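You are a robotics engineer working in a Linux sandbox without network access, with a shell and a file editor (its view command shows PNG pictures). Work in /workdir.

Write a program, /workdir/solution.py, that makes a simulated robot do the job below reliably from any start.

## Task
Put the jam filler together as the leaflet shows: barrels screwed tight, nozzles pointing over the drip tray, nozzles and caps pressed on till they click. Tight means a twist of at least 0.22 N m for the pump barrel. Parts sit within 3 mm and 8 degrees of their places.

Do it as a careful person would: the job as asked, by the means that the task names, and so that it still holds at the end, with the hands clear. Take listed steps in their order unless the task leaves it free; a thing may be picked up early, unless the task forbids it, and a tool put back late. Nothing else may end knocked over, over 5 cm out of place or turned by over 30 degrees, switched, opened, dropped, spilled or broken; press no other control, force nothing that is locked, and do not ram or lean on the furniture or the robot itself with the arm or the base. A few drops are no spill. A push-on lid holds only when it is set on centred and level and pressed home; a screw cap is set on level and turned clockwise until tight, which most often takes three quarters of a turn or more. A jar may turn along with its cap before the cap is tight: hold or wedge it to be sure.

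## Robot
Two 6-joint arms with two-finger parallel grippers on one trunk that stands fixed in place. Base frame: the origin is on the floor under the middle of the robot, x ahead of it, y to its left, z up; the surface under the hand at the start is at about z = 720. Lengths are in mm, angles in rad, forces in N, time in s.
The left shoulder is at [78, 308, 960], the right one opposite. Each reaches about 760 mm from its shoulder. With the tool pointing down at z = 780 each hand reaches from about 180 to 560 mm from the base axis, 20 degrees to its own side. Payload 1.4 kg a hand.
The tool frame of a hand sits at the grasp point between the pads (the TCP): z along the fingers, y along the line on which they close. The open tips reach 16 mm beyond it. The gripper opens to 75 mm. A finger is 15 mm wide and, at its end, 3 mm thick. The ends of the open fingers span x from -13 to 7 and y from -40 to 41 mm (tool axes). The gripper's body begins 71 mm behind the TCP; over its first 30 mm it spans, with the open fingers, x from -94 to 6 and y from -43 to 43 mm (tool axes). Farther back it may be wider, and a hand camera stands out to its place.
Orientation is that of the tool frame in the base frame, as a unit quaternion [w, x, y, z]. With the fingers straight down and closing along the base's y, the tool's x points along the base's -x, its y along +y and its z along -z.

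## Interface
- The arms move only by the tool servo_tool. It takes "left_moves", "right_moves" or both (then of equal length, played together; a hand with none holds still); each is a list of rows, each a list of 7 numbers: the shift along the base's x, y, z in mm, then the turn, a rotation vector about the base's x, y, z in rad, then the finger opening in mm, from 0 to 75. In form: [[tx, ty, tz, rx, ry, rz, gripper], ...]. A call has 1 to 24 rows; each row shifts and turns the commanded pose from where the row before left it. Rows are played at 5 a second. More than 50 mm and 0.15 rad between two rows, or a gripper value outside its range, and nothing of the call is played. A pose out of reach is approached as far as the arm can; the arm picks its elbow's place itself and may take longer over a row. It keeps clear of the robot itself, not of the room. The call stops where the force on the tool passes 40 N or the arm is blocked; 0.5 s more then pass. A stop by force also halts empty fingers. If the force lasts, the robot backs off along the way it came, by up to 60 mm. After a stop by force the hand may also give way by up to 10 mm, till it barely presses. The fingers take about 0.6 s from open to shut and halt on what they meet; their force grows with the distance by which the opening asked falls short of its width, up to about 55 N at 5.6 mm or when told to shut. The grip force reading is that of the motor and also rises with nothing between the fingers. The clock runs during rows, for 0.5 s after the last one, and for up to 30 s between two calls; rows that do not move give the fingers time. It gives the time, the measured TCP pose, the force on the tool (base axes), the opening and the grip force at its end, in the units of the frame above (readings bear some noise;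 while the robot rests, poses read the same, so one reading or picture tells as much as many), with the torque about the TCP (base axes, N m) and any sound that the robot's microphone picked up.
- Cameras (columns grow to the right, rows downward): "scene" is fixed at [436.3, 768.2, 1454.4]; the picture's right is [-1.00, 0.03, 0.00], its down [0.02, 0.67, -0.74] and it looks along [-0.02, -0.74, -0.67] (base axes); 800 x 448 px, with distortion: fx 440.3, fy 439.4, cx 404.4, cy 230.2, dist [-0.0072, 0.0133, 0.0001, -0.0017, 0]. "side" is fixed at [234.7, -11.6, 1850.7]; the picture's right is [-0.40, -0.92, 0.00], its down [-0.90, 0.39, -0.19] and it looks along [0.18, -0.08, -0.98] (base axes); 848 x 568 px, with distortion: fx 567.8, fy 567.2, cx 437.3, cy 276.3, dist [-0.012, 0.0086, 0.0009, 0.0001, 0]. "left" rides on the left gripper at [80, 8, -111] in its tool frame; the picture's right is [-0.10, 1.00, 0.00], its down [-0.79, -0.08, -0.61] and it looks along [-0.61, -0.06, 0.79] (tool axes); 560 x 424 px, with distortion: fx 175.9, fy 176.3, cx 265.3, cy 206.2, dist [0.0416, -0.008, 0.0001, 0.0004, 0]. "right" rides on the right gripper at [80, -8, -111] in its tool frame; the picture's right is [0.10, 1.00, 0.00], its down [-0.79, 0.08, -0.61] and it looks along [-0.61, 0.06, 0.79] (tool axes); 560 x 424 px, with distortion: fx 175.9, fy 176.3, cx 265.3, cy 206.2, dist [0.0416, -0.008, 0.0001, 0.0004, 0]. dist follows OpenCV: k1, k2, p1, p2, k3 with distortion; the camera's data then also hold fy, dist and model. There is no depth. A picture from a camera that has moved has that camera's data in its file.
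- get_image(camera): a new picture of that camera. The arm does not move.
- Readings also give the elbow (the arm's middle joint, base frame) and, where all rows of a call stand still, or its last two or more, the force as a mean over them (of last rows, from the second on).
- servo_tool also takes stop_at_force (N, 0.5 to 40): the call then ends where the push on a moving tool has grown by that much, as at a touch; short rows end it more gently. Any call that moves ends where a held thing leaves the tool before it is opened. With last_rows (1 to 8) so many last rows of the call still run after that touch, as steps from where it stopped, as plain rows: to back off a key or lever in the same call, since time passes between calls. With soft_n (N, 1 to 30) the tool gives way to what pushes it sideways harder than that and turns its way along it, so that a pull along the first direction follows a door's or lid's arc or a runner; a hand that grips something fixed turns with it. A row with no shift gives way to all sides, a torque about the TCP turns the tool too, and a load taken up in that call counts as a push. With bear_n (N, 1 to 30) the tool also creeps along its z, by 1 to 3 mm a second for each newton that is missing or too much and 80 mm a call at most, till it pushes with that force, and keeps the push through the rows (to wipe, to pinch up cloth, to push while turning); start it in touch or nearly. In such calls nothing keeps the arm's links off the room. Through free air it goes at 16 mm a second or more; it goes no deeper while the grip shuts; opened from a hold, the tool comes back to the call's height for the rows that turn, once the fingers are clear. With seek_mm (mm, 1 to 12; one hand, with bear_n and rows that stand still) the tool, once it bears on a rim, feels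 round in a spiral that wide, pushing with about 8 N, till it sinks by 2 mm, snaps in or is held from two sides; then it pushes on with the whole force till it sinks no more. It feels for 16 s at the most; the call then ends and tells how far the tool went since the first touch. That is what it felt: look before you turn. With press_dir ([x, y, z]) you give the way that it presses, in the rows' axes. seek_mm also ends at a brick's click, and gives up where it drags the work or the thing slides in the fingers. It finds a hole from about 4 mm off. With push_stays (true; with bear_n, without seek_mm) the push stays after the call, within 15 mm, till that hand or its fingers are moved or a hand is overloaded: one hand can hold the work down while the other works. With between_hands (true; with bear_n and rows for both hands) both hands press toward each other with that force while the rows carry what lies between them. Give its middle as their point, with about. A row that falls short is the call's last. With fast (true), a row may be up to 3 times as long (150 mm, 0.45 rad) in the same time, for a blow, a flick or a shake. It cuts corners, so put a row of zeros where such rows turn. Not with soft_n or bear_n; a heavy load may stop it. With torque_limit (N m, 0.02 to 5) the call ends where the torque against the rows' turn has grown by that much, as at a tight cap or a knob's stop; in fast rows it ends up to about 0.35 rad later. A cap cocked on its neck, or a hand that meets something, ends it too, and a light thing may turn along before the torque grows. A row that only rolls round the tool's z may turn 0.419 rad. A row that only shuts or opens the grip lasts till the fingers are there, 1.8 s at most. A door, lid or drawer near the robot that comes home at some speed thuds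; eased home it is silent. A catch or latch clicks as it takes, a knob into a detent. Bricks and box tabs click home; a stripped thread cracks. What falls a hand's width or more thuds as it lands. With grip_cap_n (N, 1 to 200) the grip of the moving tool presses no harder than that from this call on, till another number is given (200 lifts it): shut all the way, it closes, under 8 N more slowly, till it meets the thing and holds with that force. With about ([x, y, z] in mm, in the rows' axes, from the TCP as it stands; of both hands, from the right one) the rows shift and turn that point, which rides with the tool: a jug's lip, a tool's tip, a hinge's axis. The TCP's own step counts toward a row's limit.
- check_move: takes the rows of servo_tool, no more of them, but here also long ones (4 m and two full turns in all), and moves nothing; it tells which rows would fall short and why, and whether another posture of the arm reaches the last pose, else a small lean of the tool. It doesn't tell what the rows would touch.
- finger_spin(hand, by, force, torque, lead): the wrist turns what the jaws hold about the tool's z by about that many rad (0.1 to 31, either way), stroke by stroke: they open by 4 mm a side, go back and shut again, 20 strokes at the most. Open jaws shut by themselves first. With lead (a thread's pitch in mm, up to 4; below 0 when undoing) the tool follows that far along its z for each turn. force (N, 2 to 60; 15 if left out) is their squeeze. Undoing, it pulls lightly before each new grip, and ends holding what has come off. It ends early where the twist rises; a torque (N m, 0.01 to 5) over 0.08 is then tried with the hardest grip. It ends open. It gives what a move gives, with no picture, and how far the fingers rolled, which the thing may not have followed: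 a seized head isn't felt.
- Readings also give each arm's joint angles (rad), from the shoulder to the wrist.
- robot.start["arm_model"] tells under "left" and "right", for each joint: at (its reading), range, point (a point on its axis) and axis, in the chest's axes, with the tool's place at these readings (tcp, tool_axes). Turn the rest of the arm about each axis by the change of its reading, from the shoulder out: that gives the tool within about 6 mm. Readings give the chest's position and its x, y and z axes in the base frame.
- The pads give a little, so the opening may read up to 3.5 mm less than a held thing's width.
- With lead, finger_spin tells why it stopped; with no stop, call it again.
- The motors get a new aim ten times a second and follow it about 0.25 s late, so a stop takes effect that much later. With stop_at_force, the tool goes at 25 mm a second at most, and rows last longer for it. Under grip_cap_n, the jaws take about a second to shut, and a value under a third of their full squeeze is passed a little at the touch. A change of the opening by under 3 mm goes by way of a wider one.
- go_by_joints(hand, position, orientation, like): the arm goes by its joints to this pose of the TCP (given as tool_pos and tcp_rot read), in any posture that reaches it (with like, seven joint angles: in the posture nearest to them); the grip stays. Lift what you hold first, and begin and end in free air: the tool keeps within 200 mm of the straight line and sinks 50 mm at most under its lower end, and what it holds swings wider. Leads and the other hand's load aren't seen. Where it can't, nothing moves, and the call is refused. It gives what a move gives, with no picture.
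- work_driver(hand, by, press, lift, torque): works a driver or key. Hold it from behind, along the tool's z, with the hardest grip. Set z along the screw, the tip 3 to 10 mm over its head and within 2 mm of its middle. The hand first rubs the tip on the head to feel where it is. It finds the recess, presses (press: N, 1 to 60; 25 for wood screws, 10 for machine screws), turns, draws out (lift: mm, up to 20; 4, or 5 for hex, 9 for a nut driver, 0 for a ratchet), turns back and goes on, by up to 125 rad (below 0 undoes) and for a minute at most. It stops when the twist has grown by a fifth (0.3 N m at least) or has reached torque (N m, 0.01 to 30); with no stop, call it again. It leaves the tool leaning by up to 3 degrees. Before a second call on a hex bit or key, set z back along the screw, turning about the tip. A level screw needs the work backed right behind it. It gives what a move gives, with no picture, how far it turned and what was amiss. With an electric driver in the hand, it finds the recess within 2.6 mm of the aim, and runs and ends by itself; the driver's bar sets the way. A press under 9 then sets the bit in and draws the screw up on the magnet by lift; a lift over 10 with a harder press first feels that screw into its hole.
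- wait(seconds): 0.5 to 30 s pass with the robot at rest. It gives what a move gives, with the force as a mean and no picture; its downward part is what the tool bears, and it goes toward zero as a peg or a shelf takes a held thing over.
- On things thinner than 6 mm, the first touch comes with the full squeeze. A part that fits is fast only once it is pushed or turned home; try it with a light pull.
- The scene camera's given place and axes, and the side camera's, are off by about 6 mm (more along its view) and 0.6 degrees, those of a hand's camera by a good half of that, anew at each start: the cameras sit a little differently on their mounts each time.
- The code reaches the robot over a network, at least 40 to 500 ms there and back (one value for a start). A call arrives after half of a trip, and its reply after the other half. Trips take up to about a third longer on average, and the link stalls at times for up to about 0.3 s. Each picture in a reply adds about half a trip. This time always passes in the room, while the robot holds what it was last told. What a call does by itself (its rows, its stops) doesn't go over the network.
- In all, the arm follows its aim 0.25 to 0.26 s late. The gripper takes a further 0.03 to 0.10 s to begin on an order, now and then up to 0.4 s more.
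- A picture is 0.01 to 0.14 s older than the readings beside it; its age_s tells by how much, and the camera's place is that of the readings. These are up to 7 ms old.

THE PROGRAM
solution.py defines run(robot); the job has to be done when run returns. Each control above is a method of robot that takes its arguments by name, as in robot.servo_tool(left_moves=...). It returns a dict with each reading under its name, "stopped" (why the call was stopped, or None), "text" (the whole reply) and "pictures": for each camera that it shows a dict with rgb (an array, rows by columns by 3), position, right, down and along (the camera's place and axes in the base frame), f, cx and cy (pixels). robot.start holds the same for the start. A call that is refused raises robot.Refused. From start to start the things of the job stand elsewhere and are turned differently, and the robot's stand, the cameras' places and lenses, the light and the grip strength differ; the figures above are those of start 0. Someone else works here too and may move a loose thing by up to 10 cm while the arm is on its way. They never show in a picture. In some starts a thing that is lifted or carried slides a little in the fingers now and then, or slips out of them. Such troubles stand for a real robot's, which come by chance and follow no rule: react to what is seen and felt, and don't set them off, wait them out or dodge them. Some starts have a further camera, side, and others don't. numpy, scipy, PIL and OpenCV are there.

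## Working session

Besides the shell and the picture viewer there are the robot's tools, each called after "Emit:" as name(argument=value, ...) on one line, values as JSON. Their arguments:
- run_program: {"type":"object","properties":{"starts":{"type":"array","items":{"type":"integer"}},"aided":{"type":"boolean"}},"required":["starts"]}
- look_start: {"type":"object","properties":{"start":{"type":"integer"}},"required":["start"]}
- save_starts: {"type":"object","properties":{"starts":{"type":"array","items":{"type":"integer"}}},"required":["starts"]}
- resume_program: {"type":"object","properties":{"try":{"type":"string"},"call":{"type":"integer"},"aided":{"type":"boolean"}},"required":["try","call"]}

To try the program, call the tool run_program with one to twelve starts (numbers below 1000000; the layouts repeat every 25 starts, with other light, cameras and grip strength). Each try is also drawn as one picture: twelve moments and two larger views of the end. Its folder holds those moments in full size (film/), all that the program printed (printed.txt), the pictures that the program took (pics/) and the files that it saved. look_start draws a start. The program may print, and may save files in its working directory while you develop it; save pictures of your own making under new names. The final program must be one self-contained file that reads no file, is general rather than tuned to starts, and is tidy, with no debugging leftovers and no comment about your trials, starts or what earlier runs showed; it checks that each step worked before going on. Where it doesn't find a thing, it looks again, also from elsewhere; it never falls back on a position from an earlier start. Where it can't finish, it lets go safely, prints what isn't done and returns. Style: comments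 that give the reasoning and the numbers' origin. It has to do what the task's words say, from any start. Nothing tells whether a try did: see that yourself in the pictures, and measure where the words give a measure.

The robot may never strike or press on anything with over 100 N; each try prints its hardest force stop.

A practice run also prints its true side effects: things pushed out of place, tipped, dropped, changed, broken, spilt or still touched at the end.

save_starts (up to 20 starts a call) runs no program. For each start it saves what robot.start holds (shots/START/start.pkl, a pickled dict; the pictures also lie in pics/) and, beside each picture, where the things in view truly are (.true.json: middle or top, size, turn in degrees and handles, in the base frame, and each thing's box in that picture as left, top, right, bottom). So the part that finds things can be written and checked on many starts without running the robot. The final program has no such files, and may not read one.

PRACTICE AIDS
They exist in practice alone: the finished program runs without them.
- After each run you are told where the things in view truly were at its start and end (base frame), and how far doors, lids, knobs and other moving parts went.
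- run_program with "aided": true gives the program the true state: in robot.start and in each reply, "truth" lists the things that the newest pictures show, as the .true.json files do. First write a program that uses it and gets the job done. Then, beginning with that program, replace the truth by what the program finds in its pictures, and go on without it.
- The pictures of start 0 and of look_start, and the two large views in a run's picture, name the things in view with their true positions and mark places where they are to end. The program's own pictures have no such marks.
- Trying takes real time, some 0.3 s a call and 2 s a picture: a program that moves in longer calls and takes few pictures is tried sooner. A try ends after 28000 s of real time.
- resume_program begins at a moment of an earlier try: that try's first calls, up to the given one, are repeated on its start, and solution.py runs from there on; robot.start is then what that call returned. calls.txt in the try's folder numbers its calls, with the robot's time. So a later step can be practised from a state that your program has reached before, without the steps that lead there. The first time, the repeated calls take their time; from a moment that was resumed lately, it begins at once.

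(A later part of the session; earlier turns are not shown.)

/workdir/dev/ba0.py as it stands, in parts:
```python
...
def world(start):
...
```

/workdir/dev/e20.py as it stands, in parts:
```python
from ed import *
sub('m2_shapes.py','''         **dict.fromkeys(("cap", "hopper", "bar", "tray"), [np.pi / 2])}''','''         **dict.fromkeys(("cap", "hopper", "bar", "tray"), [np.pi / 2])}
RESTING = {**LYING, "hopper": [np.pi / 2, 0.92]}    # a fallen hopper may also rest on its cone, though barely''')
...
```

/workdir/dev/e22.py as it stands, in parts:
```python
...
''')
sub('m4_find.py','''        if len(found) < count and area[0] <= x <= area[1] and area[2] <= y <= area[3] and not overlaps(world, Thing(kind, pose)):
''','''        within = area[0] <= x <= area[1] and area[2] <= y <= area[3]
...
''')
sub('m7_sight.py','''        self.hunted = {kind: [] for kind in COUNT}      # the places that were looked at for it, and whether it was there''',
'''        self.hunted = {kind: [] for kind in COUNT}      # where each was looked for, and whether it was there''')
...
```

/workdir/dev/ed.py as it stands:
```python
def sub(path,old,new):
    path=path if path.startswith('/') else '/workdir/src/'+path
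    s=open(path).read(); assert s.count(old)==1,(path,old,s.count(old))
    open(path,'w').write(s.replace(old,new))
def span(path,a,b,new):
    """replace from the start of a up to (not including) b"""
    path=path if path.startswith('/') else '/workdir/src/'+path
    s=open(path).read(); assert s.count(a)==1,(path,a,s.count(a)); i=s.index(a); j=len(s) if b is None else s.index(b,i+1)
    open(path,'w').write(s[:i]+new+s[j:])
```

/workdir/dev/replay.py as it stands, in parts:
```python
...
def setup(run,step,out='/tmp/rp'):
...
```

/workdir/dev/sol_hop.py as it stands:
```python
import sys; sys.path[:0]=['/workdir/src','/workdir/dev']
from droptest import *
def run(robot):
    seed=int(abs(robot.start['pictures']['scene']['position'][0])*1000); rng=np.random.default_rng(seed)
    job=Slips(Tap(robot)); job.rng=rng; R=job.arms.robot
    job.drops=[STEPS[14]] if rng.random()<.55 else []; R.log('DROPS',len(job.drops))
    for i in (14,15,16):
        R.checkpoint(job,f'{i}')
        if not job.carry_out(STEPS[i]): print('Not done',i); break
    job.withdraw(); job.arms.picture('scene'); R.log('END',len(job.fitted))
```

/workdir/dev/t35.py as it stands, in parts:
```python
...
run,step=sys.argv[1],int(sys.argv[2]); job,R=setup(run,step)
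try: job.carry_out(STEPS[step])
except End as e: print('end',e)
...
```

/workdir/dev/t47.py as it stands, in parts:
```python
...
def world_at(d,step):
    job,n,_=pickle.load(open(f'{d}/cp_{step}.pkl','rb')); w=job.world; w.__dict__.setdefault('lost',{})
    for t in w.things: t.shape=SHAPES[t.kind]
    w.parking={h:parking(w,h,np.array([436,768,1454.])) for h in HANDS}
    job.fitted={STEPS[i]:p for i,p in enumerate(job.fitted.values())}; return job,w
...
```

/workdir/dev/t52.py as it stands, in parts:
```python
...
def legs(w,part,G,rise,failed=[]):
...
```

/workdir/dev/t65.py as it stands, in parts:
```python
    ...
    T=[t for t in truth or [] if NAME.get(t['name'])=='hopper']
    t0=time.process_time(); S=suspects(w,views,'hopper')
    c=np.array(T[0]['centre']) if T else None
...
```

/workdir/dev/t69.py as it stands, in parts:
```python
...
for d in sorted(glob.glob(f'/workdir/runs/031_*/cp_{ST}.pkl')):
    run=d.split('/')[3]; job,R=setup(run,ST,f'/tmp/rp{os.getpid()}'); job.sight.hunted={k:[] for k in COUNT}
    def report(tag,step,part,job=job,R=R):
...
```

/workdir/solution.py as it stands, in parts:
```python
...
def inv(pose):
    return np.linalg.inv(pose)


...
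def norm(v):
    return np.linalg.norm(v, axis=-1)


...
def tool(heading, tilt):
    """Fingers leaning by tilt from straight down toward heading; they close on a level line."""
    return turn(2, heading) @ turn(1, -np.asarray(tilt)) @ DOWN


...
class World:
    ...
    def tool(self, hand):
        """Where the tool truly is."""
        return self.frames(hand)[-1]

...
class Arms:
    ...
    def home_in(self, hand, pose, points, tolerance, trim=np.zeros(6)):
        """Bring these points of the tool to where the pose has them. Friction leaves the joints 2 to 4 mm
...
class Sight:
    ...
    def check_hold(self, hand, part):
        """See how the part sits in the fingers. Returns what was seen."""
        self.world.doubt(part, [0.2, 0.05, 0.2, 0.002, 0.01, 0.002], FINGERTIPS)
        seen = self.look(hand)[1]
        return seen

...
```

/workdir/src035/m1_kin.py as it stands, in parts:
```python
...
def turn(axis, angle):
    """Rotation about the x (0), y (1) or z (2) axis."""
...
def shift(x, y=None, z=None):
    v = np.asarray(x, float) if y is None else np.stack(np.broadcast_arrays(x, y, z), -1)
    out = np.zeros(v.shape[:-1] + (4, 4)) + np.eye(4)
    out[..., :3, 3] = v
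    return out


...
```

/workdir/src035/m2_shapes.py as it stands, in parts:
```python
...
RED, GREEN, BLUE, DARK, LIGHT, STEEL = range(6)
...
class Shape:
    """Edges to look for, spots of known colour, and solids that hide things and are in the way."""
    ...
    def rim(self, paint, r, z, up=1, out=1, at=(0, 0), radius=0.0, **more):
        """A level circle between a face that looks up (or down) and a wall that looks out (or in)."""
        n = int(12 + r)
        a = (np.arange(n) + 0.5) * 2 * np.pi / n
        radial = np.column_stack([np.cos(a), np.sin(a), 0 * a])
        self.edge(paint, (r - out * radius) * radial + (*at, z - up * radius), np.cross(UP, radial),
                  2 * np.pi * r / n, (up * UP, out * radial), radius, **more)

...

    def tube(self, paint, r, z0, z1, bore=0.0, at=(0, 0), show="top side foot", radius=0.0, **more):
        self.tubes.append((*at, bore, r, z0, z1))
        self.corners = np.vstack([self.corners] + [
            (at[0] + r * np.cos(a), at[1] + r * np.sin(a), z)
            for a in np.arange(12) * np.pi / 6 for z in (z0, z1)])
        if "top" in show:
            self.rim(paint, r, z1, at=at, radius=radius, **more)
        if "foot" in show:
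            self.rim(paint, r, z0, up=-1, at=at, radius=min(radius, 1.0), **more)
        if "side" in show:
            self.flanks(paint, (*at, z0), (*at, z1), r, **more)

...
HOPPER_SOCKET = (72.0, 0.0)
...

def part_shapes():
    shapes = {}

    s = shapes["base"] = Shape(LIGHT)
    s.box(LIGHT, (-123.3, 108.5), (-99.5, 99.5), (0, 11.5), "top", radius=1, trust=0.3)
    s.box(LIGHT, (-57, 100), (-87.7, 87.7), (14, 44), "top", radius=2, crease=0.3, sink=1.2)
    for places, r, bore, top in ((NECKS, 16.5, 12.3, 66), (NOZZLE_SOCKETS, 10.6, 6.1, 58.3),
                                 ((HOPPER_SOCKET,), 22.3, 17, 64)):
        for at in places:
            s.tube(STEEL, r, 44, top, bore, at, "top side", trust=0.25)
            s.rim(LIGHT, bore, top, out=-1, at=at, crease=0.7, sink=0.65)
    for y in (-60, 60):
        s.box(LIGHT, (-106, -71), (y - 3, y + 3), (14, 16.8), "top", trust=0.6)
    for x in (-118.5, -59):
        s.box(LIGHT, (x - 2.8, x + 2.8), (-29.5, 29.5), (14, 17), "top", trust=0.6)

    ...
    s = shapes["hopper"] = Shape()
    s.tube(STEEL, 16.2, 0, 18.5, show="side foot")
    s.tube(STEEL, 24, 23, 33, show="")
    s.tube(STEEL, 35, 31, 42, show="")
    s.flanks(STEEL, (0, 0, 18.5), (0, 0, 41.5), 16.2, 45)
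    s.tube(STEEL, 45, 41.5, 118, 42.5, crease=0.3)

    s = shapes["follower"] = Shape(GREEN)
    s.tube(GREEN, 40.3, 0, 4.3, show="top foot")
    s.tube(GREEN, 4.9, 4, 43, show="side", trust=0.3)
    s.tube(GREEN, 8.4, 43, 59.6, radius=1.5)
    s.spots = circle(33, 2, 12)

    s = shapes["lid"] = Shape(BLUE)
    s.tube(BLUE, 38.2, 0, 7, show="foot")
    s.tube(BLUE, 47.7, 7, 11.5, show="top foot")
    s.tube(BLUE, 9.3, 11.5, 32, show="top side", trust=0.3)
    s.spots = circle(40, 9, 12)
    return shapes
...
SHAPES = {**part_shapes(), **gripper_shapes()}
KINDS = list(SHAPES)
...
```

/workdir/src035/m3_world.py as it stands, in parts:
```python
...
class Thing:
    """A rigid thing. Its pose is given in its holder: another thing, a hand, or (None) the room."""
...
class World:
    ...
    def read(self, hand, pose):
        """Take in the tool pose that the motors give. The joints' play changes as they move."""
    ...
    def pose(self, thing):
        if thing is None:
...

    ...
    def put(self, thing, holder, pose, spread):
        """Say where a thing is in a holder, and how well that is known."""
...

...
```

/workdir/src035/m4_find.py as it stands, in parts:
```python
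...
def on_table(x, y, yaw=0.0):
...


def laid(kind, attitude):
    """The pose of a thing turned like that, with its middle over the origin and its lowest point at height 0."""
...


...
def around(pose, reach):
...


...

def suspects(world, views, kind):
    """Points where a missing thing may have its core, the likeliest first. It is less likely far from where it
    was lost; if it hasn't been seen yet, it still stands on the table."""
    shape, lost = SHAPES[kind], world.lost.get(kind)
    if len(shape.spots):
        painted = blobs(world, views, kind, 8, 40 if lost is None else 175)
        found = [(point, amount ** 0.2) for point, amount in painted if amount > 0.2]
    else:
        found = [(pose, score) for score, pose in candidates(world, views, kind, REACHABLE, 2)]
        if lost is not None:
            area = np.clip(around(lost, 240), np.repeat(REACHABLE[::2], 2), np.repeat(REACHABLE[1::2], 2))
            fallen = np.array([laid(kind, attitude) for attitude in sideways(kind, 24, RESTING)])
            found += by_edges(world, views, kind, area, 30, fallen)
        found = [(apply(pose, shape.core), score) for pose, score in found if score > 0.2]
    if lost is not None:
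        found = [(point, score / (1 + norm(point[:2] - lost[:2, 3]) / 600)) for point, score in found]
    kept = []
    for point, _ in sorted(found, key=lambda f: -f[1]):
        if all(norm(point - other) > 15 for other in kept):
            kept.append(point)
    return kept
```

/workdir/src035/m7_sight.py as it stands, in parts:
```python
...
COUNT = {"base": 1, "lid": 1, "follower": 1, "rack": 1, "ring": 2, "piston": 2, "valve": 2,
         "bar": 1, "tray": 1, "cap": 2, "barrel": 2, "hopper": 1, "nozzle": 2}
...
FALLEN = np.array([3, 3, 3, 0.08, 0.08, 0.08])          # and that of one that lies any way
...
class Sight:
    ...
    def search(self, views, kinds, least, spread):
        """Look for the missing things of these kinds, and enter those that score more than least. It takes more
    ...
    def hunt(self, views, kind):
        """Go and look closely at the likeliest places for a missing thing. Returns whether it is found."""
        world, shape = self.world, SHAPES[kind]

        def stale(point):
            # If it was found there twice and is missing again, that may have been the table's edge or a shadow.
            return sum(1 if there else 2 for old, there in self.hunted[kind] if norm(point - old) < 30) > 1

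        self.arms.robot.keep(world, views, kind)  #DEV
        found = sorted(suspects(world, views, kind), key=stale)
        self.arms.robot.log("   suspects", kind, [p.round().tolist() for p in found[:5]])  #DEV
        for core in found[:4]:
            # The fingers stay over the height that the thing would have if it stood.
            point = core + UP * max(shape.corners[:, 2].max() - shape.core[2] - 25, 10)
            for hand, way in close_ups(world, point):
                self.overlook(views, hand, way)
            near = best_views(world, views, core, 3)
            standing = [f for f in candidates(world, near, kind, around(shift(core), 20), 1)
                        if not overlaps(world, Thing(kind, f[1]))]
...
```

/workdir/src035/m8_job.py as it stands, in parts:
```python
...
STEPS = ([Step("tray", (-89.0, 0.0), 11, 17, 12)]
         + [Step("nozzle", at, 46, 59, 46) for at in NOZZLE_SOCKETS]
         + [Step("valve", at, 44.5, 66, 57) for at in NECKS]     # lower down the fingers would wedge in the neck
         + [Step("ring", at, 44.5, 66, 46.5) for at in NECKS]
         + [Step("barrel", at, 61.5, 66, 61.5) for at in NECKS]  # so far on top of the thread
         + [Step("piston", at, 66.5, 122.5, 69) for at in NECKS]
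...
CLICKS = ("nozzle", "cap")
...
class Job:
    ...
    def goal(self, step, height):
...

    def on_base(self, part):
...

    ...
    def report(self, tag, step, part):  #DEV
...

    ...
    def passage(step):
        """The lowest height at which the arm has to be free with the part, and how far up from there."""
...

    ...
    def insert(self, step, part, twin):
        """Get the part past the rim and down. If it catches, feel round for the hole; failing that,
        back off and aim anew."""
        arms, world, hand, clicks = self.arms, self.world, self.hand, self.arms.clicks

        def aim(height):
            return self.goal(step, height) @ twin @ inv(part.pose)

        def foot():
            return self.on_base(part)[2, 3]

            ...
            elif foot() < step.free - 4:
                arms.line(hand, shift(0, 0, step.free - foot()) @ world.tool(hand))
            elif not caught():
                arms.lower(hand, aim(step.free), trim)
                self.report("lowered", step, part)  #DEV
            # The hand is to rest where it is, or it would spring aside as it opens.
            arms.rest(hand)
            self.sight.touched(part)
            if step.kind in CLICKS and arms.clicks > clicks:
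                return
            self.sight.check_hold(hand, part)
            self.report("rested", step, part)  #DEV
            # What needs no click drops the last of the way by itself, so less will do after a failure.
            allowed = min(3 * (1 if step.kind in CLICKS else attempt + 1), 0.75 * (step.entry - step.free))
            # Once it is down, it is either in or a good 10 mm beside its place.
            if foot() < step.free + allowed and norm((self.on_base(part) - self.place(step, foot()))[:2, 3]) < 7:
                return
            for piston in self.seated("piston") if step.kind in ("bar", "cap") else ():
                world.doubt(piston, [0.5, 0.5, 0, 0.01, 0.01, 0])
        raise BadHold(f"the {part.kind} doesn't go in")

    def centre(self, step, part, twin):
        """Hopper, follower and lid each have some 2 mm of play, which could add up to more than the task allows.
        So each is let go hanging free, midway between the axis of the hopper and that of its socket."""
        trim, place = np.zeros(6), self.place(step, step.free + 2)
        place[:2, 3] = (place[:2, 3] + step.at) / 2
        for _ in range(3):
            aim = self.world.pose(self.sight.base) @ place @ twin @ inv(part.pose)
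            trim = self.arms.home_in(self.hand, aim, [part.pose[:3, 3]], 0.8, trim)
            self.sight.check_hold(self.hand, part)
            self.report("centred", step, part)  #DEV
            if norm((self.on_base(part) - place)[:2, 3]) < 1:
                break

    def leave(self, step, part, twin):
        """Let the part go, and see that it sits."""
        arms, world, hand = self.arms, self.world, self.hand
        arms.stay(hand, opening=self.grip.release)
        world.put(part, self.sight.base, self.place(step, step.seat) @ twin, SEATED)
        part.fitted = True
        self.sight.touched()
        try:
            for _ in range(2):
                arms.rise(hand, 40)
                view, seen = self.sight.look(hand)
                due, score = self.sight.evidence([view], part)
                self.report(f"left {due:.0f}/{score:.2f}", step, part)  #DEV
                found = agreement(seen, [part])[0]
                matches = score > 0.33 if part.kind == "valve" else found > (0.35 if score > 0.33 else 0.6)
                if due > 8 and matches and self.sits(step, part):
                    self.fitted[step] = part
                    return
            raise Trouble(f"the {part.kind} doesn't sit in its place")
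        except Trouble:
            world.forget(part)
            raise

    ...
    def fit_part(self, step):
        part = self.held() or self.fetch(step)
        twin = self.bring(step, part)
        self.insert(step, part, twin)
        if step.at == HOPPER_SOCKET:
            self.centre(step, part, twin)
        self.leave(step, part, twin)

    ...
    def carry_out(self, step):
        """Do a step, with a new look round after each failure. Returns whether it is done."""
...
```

```bash
cd /workdir/dev; cat > e23.py <<'EOF'
from ed import *
sub('m2_shapes.py','s.tube(GREEN, 40.3, 0, 4.3, show="top foot")','s.tube(GREEN, 39.7, 0, 4.3, show="top foot")')
sub('m2_shapes.py','s.tube(GREEN, 8.4, 43, 59.6, radius=1.5)','s.tube(GREEN, 8, 43, 59.6, radius=1.5)')
sub('m4_find.py','''def suspects(world, views, kind):
    """Points where a missing thing may have its core, the likeliest first. It is less likely far from where it
    was lost; if it hasn't been seen yet, it still stands on the table."""''','''def suspects(world, views, kind, reach):
    """Points where a missing thing may have its core, the likeliest first. It is less likely far from where it
    was lost, and fallen steel is only sought within reach of there. If it hasn't been seen yet, it still stands."""''')
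sub('m4_find.py','around(lost, 240)','around(lost, reach)')
sub('m7_sight.py','''        found = sorted(suspects(world, views, kind), key=stale)
''','''        in_vain = sum(not there for _, there in self.hunted[kind])
        found = sorted(suspects(world, views, kind, 240 + 60 * in_vain), key=stale)
''')
EOF
python e23.py; sed -i "s/suspects(w,views,'hopper')/suspects(w,views,'hopper',240)/" t65.py; cat > t70.py <<'EOF'
from t52 import *
job,w=world_at('/workdir/runs/031_start226',14); st=STEPS[14]; lo,rise=job.passage(st); G=job.goal(st,lo)
part=[t for t in w.things if t.kind=='hopper'][0]
for xy in ((706,-470),(760,-300),(520,-480),(740,-150),(330,-250)):
  for yaw in range(0,360,45):
    P=on_table(*xy,np.radians(yaw))@laid('hopper',turn(0,np.pi/2)); w.put(part,None,P,FALLEN)
    print(xy,'mouth',np.degrees(np.arctan2(P[1,2],P[0,2])).round(),legs(w,part,G,rise),flush=True)
EOF
cat > t71.py <<'EOF'
"""where is the hopper's socket?"""
from replay import *
import m2_shapes,m3_world,re
src=open('/workdir/src/m2_shapes.py').read()
ns=dict(vars(m2_shapes)); exec(re.search(r'def part_shapes.*?return shapes',src,re.S)[0].replace('((HOPPER_SOCKET,), 22.3, 17, 64))',')'),ns); SHAPES['base']=ns['part_shapes']()['base']
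s=SHAPES['socket']=Shape(); s.tube(STEEL,22.3,44,64,17,(0,0),"top side",trust=.25); s.rim(LIGHT,17,64,out=-1,crease=.7,sink=.65); KINDS.append('socket'); A=[]
for d in sorted(glob.glob('/workdir/runs/031_*/cp_3.pkl')):
    run=d.split('/')[3]; job,R=setup(run,3,f'/tmp/rp{os.getpid()}'); job.sight.hunted={k:[] for k in COUNT}
    t=job.world.put(Thing('socket',None),job.sight.base,shift(72,0,0),[1.5,1.5,.05,.001,.001,.001])
    try:
        for i in (3,4,5,6): job.carry_out(STEPS[i])
    except End as e: pass
    print(run,t.pose[:3,3]); A.append(t.pose[:3,3])
print(np.mean(A,0))
EOF
export OMP_NUM_THREADS=1 OPENBLAS_NUM_THREADS=1; (python t70.py > /tmp/a.txt 2>&1 & python t71.py > /tmp/b.txt 2>&1; wait); cat /tmp/a.txt /tmp/b.txt
```

```text
(706, -470) mouth -90.0 r t-90 w32 c7 >90 | r t40 w6 c2 3s
(706, -470) mouth -45.0 r t120 w32 c7 >90 | l t55 w7 c2 2s
(706, -470) mouth -0.0 r t130 w32 c7 >90 | l t55 w7 c2 2s
(706, -470) mouth 45.0 r t120 w32 c7 >90 | l t55 w7 c2 2s
(706, -470) mouth 90.0 r t60 w7 c4 0s
(706, -470) mouth 135.0 r t45 w6 c4 0s
(706, -470) mouth 180.0 r t40 w6 c4 0s
(706, -470) mouth -135.0 r t55 w7 c3 0s
(760, -300) mouth -90.0 r t-80 w32 c11 >90 | r t40 w6 c2 3s
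(760, -300) mouth -45.0 r t120 w32 c7 >90 | l t55 w7 c2 2s
(760, -300) mouth -0.0 r t140 w32 c8 >90 | l t55 w7 c2 2s
(760, -300) mouth 45.0 r t120 w32 c7 >90 | l t55 w7 c2 2s
(760, -300) mouth 90.0 r t-80 w32 c7 >90 | r t40 w6 c2 3s
(760, -300) mouth 135.0 r t60 w7 c4 0s
(760, -300) mouth 180.0 r t40 w6 c4 0s
(760, -300) mouth -135.0 r t40 w6 c3 0s
(520, -480) mouth -90.0 r t-100 w32 c7 >90 | r t40 w6 c2 3s
(520, -480) mouth -45.0 r t110 w32 c7 >90 | l t45 w6 c2 2s
(520, -480) mouth -0.0 r t110 w32 c7 >90 | l t45 w6 c2 2s
(520, -480) mouth 45.0 r t65 w7 c5 0s
(520, -480) mouth 90.0 r t50 w7 c2 0s
(520, -480) mouth 135.0 r t-20 w7 c8 >0 | r t35 w5 c1 1s
(520, -480) mouth 180.0 r t-20 w7 c8 >0 | r t35 w5 c1 1s
(520, -480) mouth -135.0 r t60 w7 c3 0s
(740, -150) mouth -90.0 r t65 w7 c8 0s
(740, -150) mouth -45.0 r t110 w32 c8 >90 | l t45 w6 c2 2s
(740, -150) mouth -0.0 r t130 w32 c7 >90 | l t55 w7 c2 2s
(740, -150) mouth 45.0 r t120 w32 c7 >90 | l t55 w7 c2 2s
(740, -150) mouth 90.0 r t-90 w32 c10 >90 | r t40 w6 c2 4s
(740, -150) mouth 135.0 NONE 3s
(740, -150) mouth 180.0 r t60 w7 c6 0s
(740, -150) mouth -135.0 r t45 w6 c3 0s
(330, -250) mouth -90.0 r t40 w6 c2 0s
(330, -250) mouth -45.0 r t60 w7 c2 0s
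(330, -250) mouth -0.0 l t-90 w32 c8 >90 | l t45 w6 c2 3s
(330, -250) mouth 45.0 r t110 w32 c7 >90 | l t45 w6 c2 4s
(330, -250) mouth 90.0 r t45 w6 c2 0s
(330, -250) mouth 135.0 r t65 w7 c3 0s
(330, -250) mouth 180.0 r t-90 w32 c6 >90 | r t40 w6 c2 4s
(330, -250) mouth -135.0 r t65 w7 c4 0s
Traceback (most recent call last):
  File "/workdir/dev/t71.py", line 11, in <module>
    for i in (3,4,5,6): job.carry_out(STEPS[i])
                        ~~~~~~~~~~~~~^^^^^^^^^^
  File "/workdir/src/m8_job.py", line 425, in carry_out
    self.fit_part(step)
    ~~~~~~~~~~~~~^^^^^^
  File "/workdir/src/m8_job.py", line 300, in fit_part
    part = self.held() or self.fetch(step)
                          ~~~~~~~~~~^^^^^^
  File "/workdir/src/m8_job.py", line 293, in fetch
    self.take(part, plan)
    ~~~~~~~~~^^^^^^^^^^^^
  File "/workdir/src/m8_job.py", line 85, in take
    self.sight.check_table(*self.sight.confirm(hand, part))
                            ~~~~~~~~~~~~~~~~~~^^^^^^^^^^^^
  File "/workdir/src/m7_sight.py", line 327, in confirm
    view, seen = self.look(hand)
                 ~~~~~~~~~^^^^^^
  File "/workdir/src/m7_sight.py", line 274, in look
    seen = world.take_in(view)
  File "/workdir/src/m3_world.py", line 486, in take_in
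    seen = self.fit(view, spreads=WIDE if level else NARROW)
  File "/workdir/src/m3_world.py", line 389, in fit
    e = self.edges(view, things)
  File "/workdir/src/m3_world.py", line 368, in edges
    points = points + self.swell[KINDS.index(thing.kind)] * outer[:, None] * out
                      ~~~~~~~~~~^^^^^^^^^^^^^^^^^^^^^^^^^
IndexError: index 21 is out of bounds for axis 0 with size 21
```

```bash
cd /workdir/dev; python - <<'EOF'
s=open('t71.py').read()
s=s.replace("KINDS.append('socket'); A=[]","""A=[]
class K(list):
    def index(s,k): return list.index(s,'base' if k=='socket' else k)
m3_world.KINDS=K(KINDS)""")
open('t71.py','w').write(s)
EOF
export OMP_NUM_THREADS=1 OPENBLAS_NUM_THREADS=1; python t71.py 2>&1 | tail -20; sed -n 1,200p droptest.py
```

```text
031_start225 [71.9  0.9 -0. ]
031_start226 [72.   1.4 -0.1]
ring: the ring slipped out of the fingers
031_start228 [72.4  0.6 -0.1]
valve: the valve doesn't sit in its place
031_start229 [72.3 -0.1 -0.1]
031_start231 [72.3  0.2 -0. ]
031_start232 [72.4  0.8 -0. ]
031_start235 [72.2  0.7 -0. ]
valve: the valve doesn't sit in its place
031_start237 [72.2  0.5 -0. ]
031_start238 [72.3  0.6 -0. ]
valve: the valve doesn't sit in its place
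031_start240 [72.5  0.8 -0. ]
valve: the valve doesn't sit in its place
031_start242 [71.9  0.2 -0.1]
031_start246 [72.1  0.5 -0. ]
[72.2  0.6 -0. ]
from rig import *
cv2.setNumThreads(1)
ORDER=['nozzle','piston','cap','barrel','valve','hopper','ring','bar','lid','follower','tray']
class Drop(Job):
    def place(s,step,height):
        return shift(*step.at,height)@turn(2,np.pi/2 if step.kind in('tray','bar') else 0)
    def drop(s,step,rng):
        A,w=s.arms,s.world; part=s.fetch(step); h=s.hand
        lo,rise=s.passage(step); tw=s.way_to_hold(part,s.goal(step,lo),rise)
        C=route(w,h,s.goal(step,step.entry+22)@tw@inv(part.pose),w.width[h],part)
        f=rng.uniform(0,.75); q=C[1]+f*(C[2]-C[1]); A.follow(h,[C[1],q])
        d=(forward(h,C[2])-forward(h,C[1]))[:3,3]; d*=min(30/norm(d),.12); spin=rng.normal(size=3)*(.05,.05,0)
        rows=[[*d,*spin,0 if i<2 else 75] for i in range(4)]
        A.note(A.robot.servo_tool(**{h+'_moves':np.round(rows,4).tolist()})); A.command[h]=A.reading[h]; A.drift[h]+=5; A.opening[h]=75.
        w.forget(part); A.robot.log('DROPPED',step.kind,w.tool(h)[:3,3])
    def test(s,step,rng):
        A=s.arms; R=A.robot
        try: s.drop(step,rng); trouble=Trouble('dropped')
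        except Trouble as e: R.trouble(e,step.kind); trouble=e
        n=len(s.sight.known(step.kind)); before=list(s.sight.known(step.kind))
        for i in range(3):
            try:
                s.recover(step,trouble); R.trouble('after survey %d'%i,step.kind)
                if step.kind in s.sight.missing(): raise Trouble('missing')
                others=[t for t in before if t in s.world.things and not t.fitted]
                for t in others: t.fitted=True
                try:
                    if step.kind=='nozzle': s.fit_part(step); R.trouble('RESULT fitted',step.kind); return
                    part=s.held() or s.fetch(step)
                finally:
                    for t in others: t.fitted=False
                s.bring(step,part); s.put_down(part); R.trouble('RESULT stood',step.kind); return
            except Trouble as e:
                R.trouble(e,step.kind); trouble=e
                if str(e)=='missing' or 'no way' in str(e): break
        R.trouble('RESULT failed',step.kind)
        with suppress(Trouble):
            s.get_clear()
            if s.held(): s.arms.stay(s.hand,opening=75); s.world.forget(s.held())
        if step.kind in s.sight.missing(): COUNT[step.kind]-=1
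    def elbow(s):
        A,w=s.arms,s.world; h='right'; q=np.array([0.2,1.0,.5,1.28,1.52,0]); A.park('left')
        A.follow(h,[q+(0,-.45,.6,-.15,0,0),q])
        for i in range(4):
            A.picture(h); A.robot.log('ELBOW',i,A.reply[h+'_joint angles'],A.reply[h+'_tool_pos'])
            if i==0: A.note(A.robot.wait(seconds=1))
            if i==1: A.stay(h,5)
            if i==2: A.drift[h]=9; A.anchor(h)
class Slips(Job):
    """the whole job, with some parts let go on the way"""
    def bring(s,step,part):
        if step not in s.drops: return Job.bring(s,step,part)
        s.drops.remove(step); A,w,h,rng=s.arms,s.world,s.hand,s.rng
        lo,rise=s.passage(step); tw=s.way_to_hold(part,s.goal(step,lo),rise)
        if tw is None: return Job.bring(s,step,part)
        C=route(w,h,s.goal(step,step.entry+22)@tw@inv(part.pose),w.width[h],part)
        f=rng.uniform(0,.55); q=C[1]+f*(C[2]-C[1]); A.follow(h,[C[1],q])
        d=(forward(h,C[2])-forward(h,C[1]))[:3,3]; d*=min(25/norm(d),.1); spin=np.clip(rng.normal(size=3)*(.06,.06,0),-.1,.1)
        rows=[[*d,*spin,0 if i<2 else 75] for i in range(4)]
        A.note(A.robot.servo_tool(**{h+'_moves':np.round(rows,4).tolist()})); A.command[h]=A.reading[h]; A.drift[h]+=5; A.opening[h]=75.
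        w.forget(part); A.robot.log('DROPPED',step.kind,w.tool(h)[:3,3]); raise Trouble('dropped')
    def recover(s,step,trouble):
        Job.recover(s,step,trouble)
        if trouble: s.arms.robot.trouble('(surveyed)',step.kind)
```

```bash
cd /workdir/runs; for d in 031_start22[5689] 031_start23[1257] 034_start3{00,06,21,22}; do awk '/### 15 foll/{f=1;s=""} /### 16/{f=0} f&&/home/{l=$0} f&&/aimed/{a=l} f&&/centred/{c=c" | "l} END{gsub(/q3 [0-9.]+|home|\[\[[^]]*\]\]/,"",a); gsub(/q3 [0-9.]+|home|\[\[[^]]*\]\]/,"",c); print a" => "c}' $d/log.txt | tr -s ' '; done
```

```text
745 6 [2.7 1.7 3. ] => | 756 6 [2.7 3.4 1.5] 
700 3 [1.6 3.3 5. ] => | 709 3 [ 1.2 2.1 -0.3] 
776 1 [3.4 2.1 5.6] => | 784 3 [ 1.6 2.7 -0.1] 
723 1 [4.4 3.3 7. ] => | 733 2 [ 2. 2.1 -0.5] 
690 5 [ 2.2 -2.2 1.5] => | 700 5 [ 3.9 -1.6 -0.3] 
679 4 [1.9 2.5 4. ] => | 689 4 [ 1.2 3.5 -0.9] 
709 1 [4.7 1.2 7. ] => | 721 6 [ 1. 1.8 -0.8] 
738 3 [ 3.5 -2.9 4.4] => | 747 3 [ 1.9 -1.5 -0.9] 
115 1 [3.2 2.4 6.1] => | 124 2 [ 1.6 1.9 -0.7] 
82 2 [ 3. -1.3 2.6] => | 91 4 [ 2.2 -0.4 -1.3] 
110 2 [3. 0.6 7. ] => | 120 3 [ 1.2 1.6 -1.6] 
108 6 [1.5 4. 6.2] => | 119 5 [1.1 4.8 0.2] 
```

```bash
cd /workdir/dev; cat > e24.py <<'EOF'
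from ed import *
sub('m8_job.py','''        back off and aim anew."""''','''        back off and aim anew. Returns the command's trim."""''')
sub('m8_job.py','''            if step.kind in CLICKS and arms.clicks > clicks:
                return
''','''            if step.kind in CLICKS and arms.clicks > clicks:
                return trim
''')
sub('m8_job.py','''self.place(step, foot()))[:2, 3]) < 7:
                return
''','''self.place(step, foot()))[:2, 3]) < 7:
                return trim
''')
span('m8_job.py','    def centre(self, step, part, twin):','    def leave(','''    def centre(self, step, part, twin, trim):
        """Hopper, follower and lid each have some 2 mm of play, which could add up to more than the task allows.
        So each is let go hanging free, midway between the axis of the hopper and that of its socket."""
        place, base = self.place(step, step.free + 2), self.sight.base
        place[:2, 3] = (place[:2, 3] + step.at) / 2
        if step.kind != "hopper":
            # The camera sees these flat parts nearly edge-on, and takes them for 1.5 mm farther off than they are.
            sight = (self.on_base(part) - inv(self.world.pose(base)) @ self.world.tool(self.hand)
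                     @ self.world.mount[self.hand])[:2, 3]
            place[:2, 3] += 1.5 * sight / norm(sight)
        trim = trim * (0.6, 0.6, 0, 1, 1, 1)        # lower down the arm trails its command less
        for _ in range(5):
            aim = self.world.pose(base) @ place @ twin @ inv(part.pose)
            trim = self.arms.home_in(self.hand, aim, [part.pose[:3, 3]], 0.8, trim)
            self.sight.check_hold(self.hand, part)
            self.report("centred", step, part)  #DEV
            if norm((self.on_base(part) - place)[:2, 3]) < 1:
                break

''')
sub('m8_job.py','''        self.insert(step, part, twin)
        if step.at == HOPPER_SOCKET:
            self.centre(step, part, twin)''','''        trim = self.insert(step, part, twin)
        if step.at == HOPPER_SOCKET:
            self.centre(step, part, twin, trim)''')
sub('m8_job.py','''        place, base = self.place(step, step.free + 2), self.sight.base
''','''        world, hand, place = self.world, self.hand, self.place(step, step.free + 2)
''')
sub('m8_job.py','''            sight = (self.on_base(part) - inv(self.world.pose(base)) @ self.world.tool(self.hand)
                     @ self.world.mount[self.hand])[:2, 3]
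            place[:2, 3] += 1.5 * sight / norm(sight)
''','''            away = (place - inv(world.pose(self.sight.base)) @ world.tool(hand) @ world.mount[hand])[:2, 3]
            place[:2, 3] += 1.5 * away / norm(away)
''')
sub('m8_job.py','''            aim = self.world.pose(base) @ place @ twin @ inv(part.pose)
            trim = self.arms.home_in(self.hand, aim, [part.pose[:3, 3]], 0.8, trim)
            self.sight.check_hold(self.hand, part)
''','''            aim = world.pose(self.sight.base) @ place @ twin @ inv(part.pose)
            trim = self.arms.home_in(hand, aim, [part.pose[:3, 3]], 0.8, trim)
            self.sight.check_hold(hand, part)
''')
EOF
python e24.py; sed -i 's/rng.random()<.55/rng.random()<.6/' sol_hop.py; export OMP_NUM_THREADS=1 OPENBLAS_NUM_THREADS=1; sed -i 's/^try: job.carry_out/job.sight.hunted={k:[] for k in COUNT}\ntry: job.carry_out/' t35.py; python t35.py 031_start229 15 8; python build.py /tmp/b.py; cp sol_hop.py ../solution.py
```

```text
723     home 1 [[0.1, 0.7, 1.1]] [5.2 3.8 6.9] q3 0.98
723   aimed t1029 off[-0.  -0.7] z165.4 lean[-0.1 -0.1] part 68/0.80 filler 0.77/179 L0 F[3.9, 1.4, 0.7] w16.3  | d[-0.3  0.8] z166 tilt0
726   pushed t1032 off[1.6 0.3] z155.5 lean[-0.2 -0.1] part 68/0.80 filler 0.77/179 L0 F[-3.1, -1.3, -1.4] w16.3  | d[0.2 0.9] z157 tilt0
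729   lowered t1037 off[2.6 1.4] z99.1 lean[-0.6 -0.3] part 68/0.80 filler 0.77/179 L0 F[-0.2, 0.1, 0.1] w16.3  | d[ 0.9 -0.1] z101 tilt1
731   rested t1038 off[3.  1.2] z99.6 lean[-0.9 -0.4] part 9/0.67 filler 0.65/273 L0 F[-2.4, -1.3, -0.7] w16.3  | d[-1.2  0.1] z100 tilt1
733     home 6 [[2.6, 1.4, 1.8]] [7.  7.  4.7] q3 1.18
737   LOW held follower part 47/0.02 filler 0.69/222 L0 
737   centred t1044 off[1.2 0.2] z134.8 lean[-0.8 -0.1] part 47/0.02 filler 0.69/222 L0 F[0.2, -0.4, -1.0] w25.4  | 
end diverged at 738: ('get_image', 'right')
2545 lines; longest 120
```

```bash
cd /workdir/dev; sed -i 's/^def run(robot):/import m8_job; m8_job.ATTEMPTS=5\ndef run(robot):/' sol_hop.py; cp sol_hop.py ../solution.py; cat ../solution.py | head -5
```

```text
import sys; sys.path[:0]=['/workdir/src','/workdir/dev']
from droptest import *
import m8_job; m8_job.ATTEMPTS=5
def run(robot):
    seed=int(abs(robot.start['pictures']['scene']['position'][0])*1000); rng=np.random.default_rng(seed)
```

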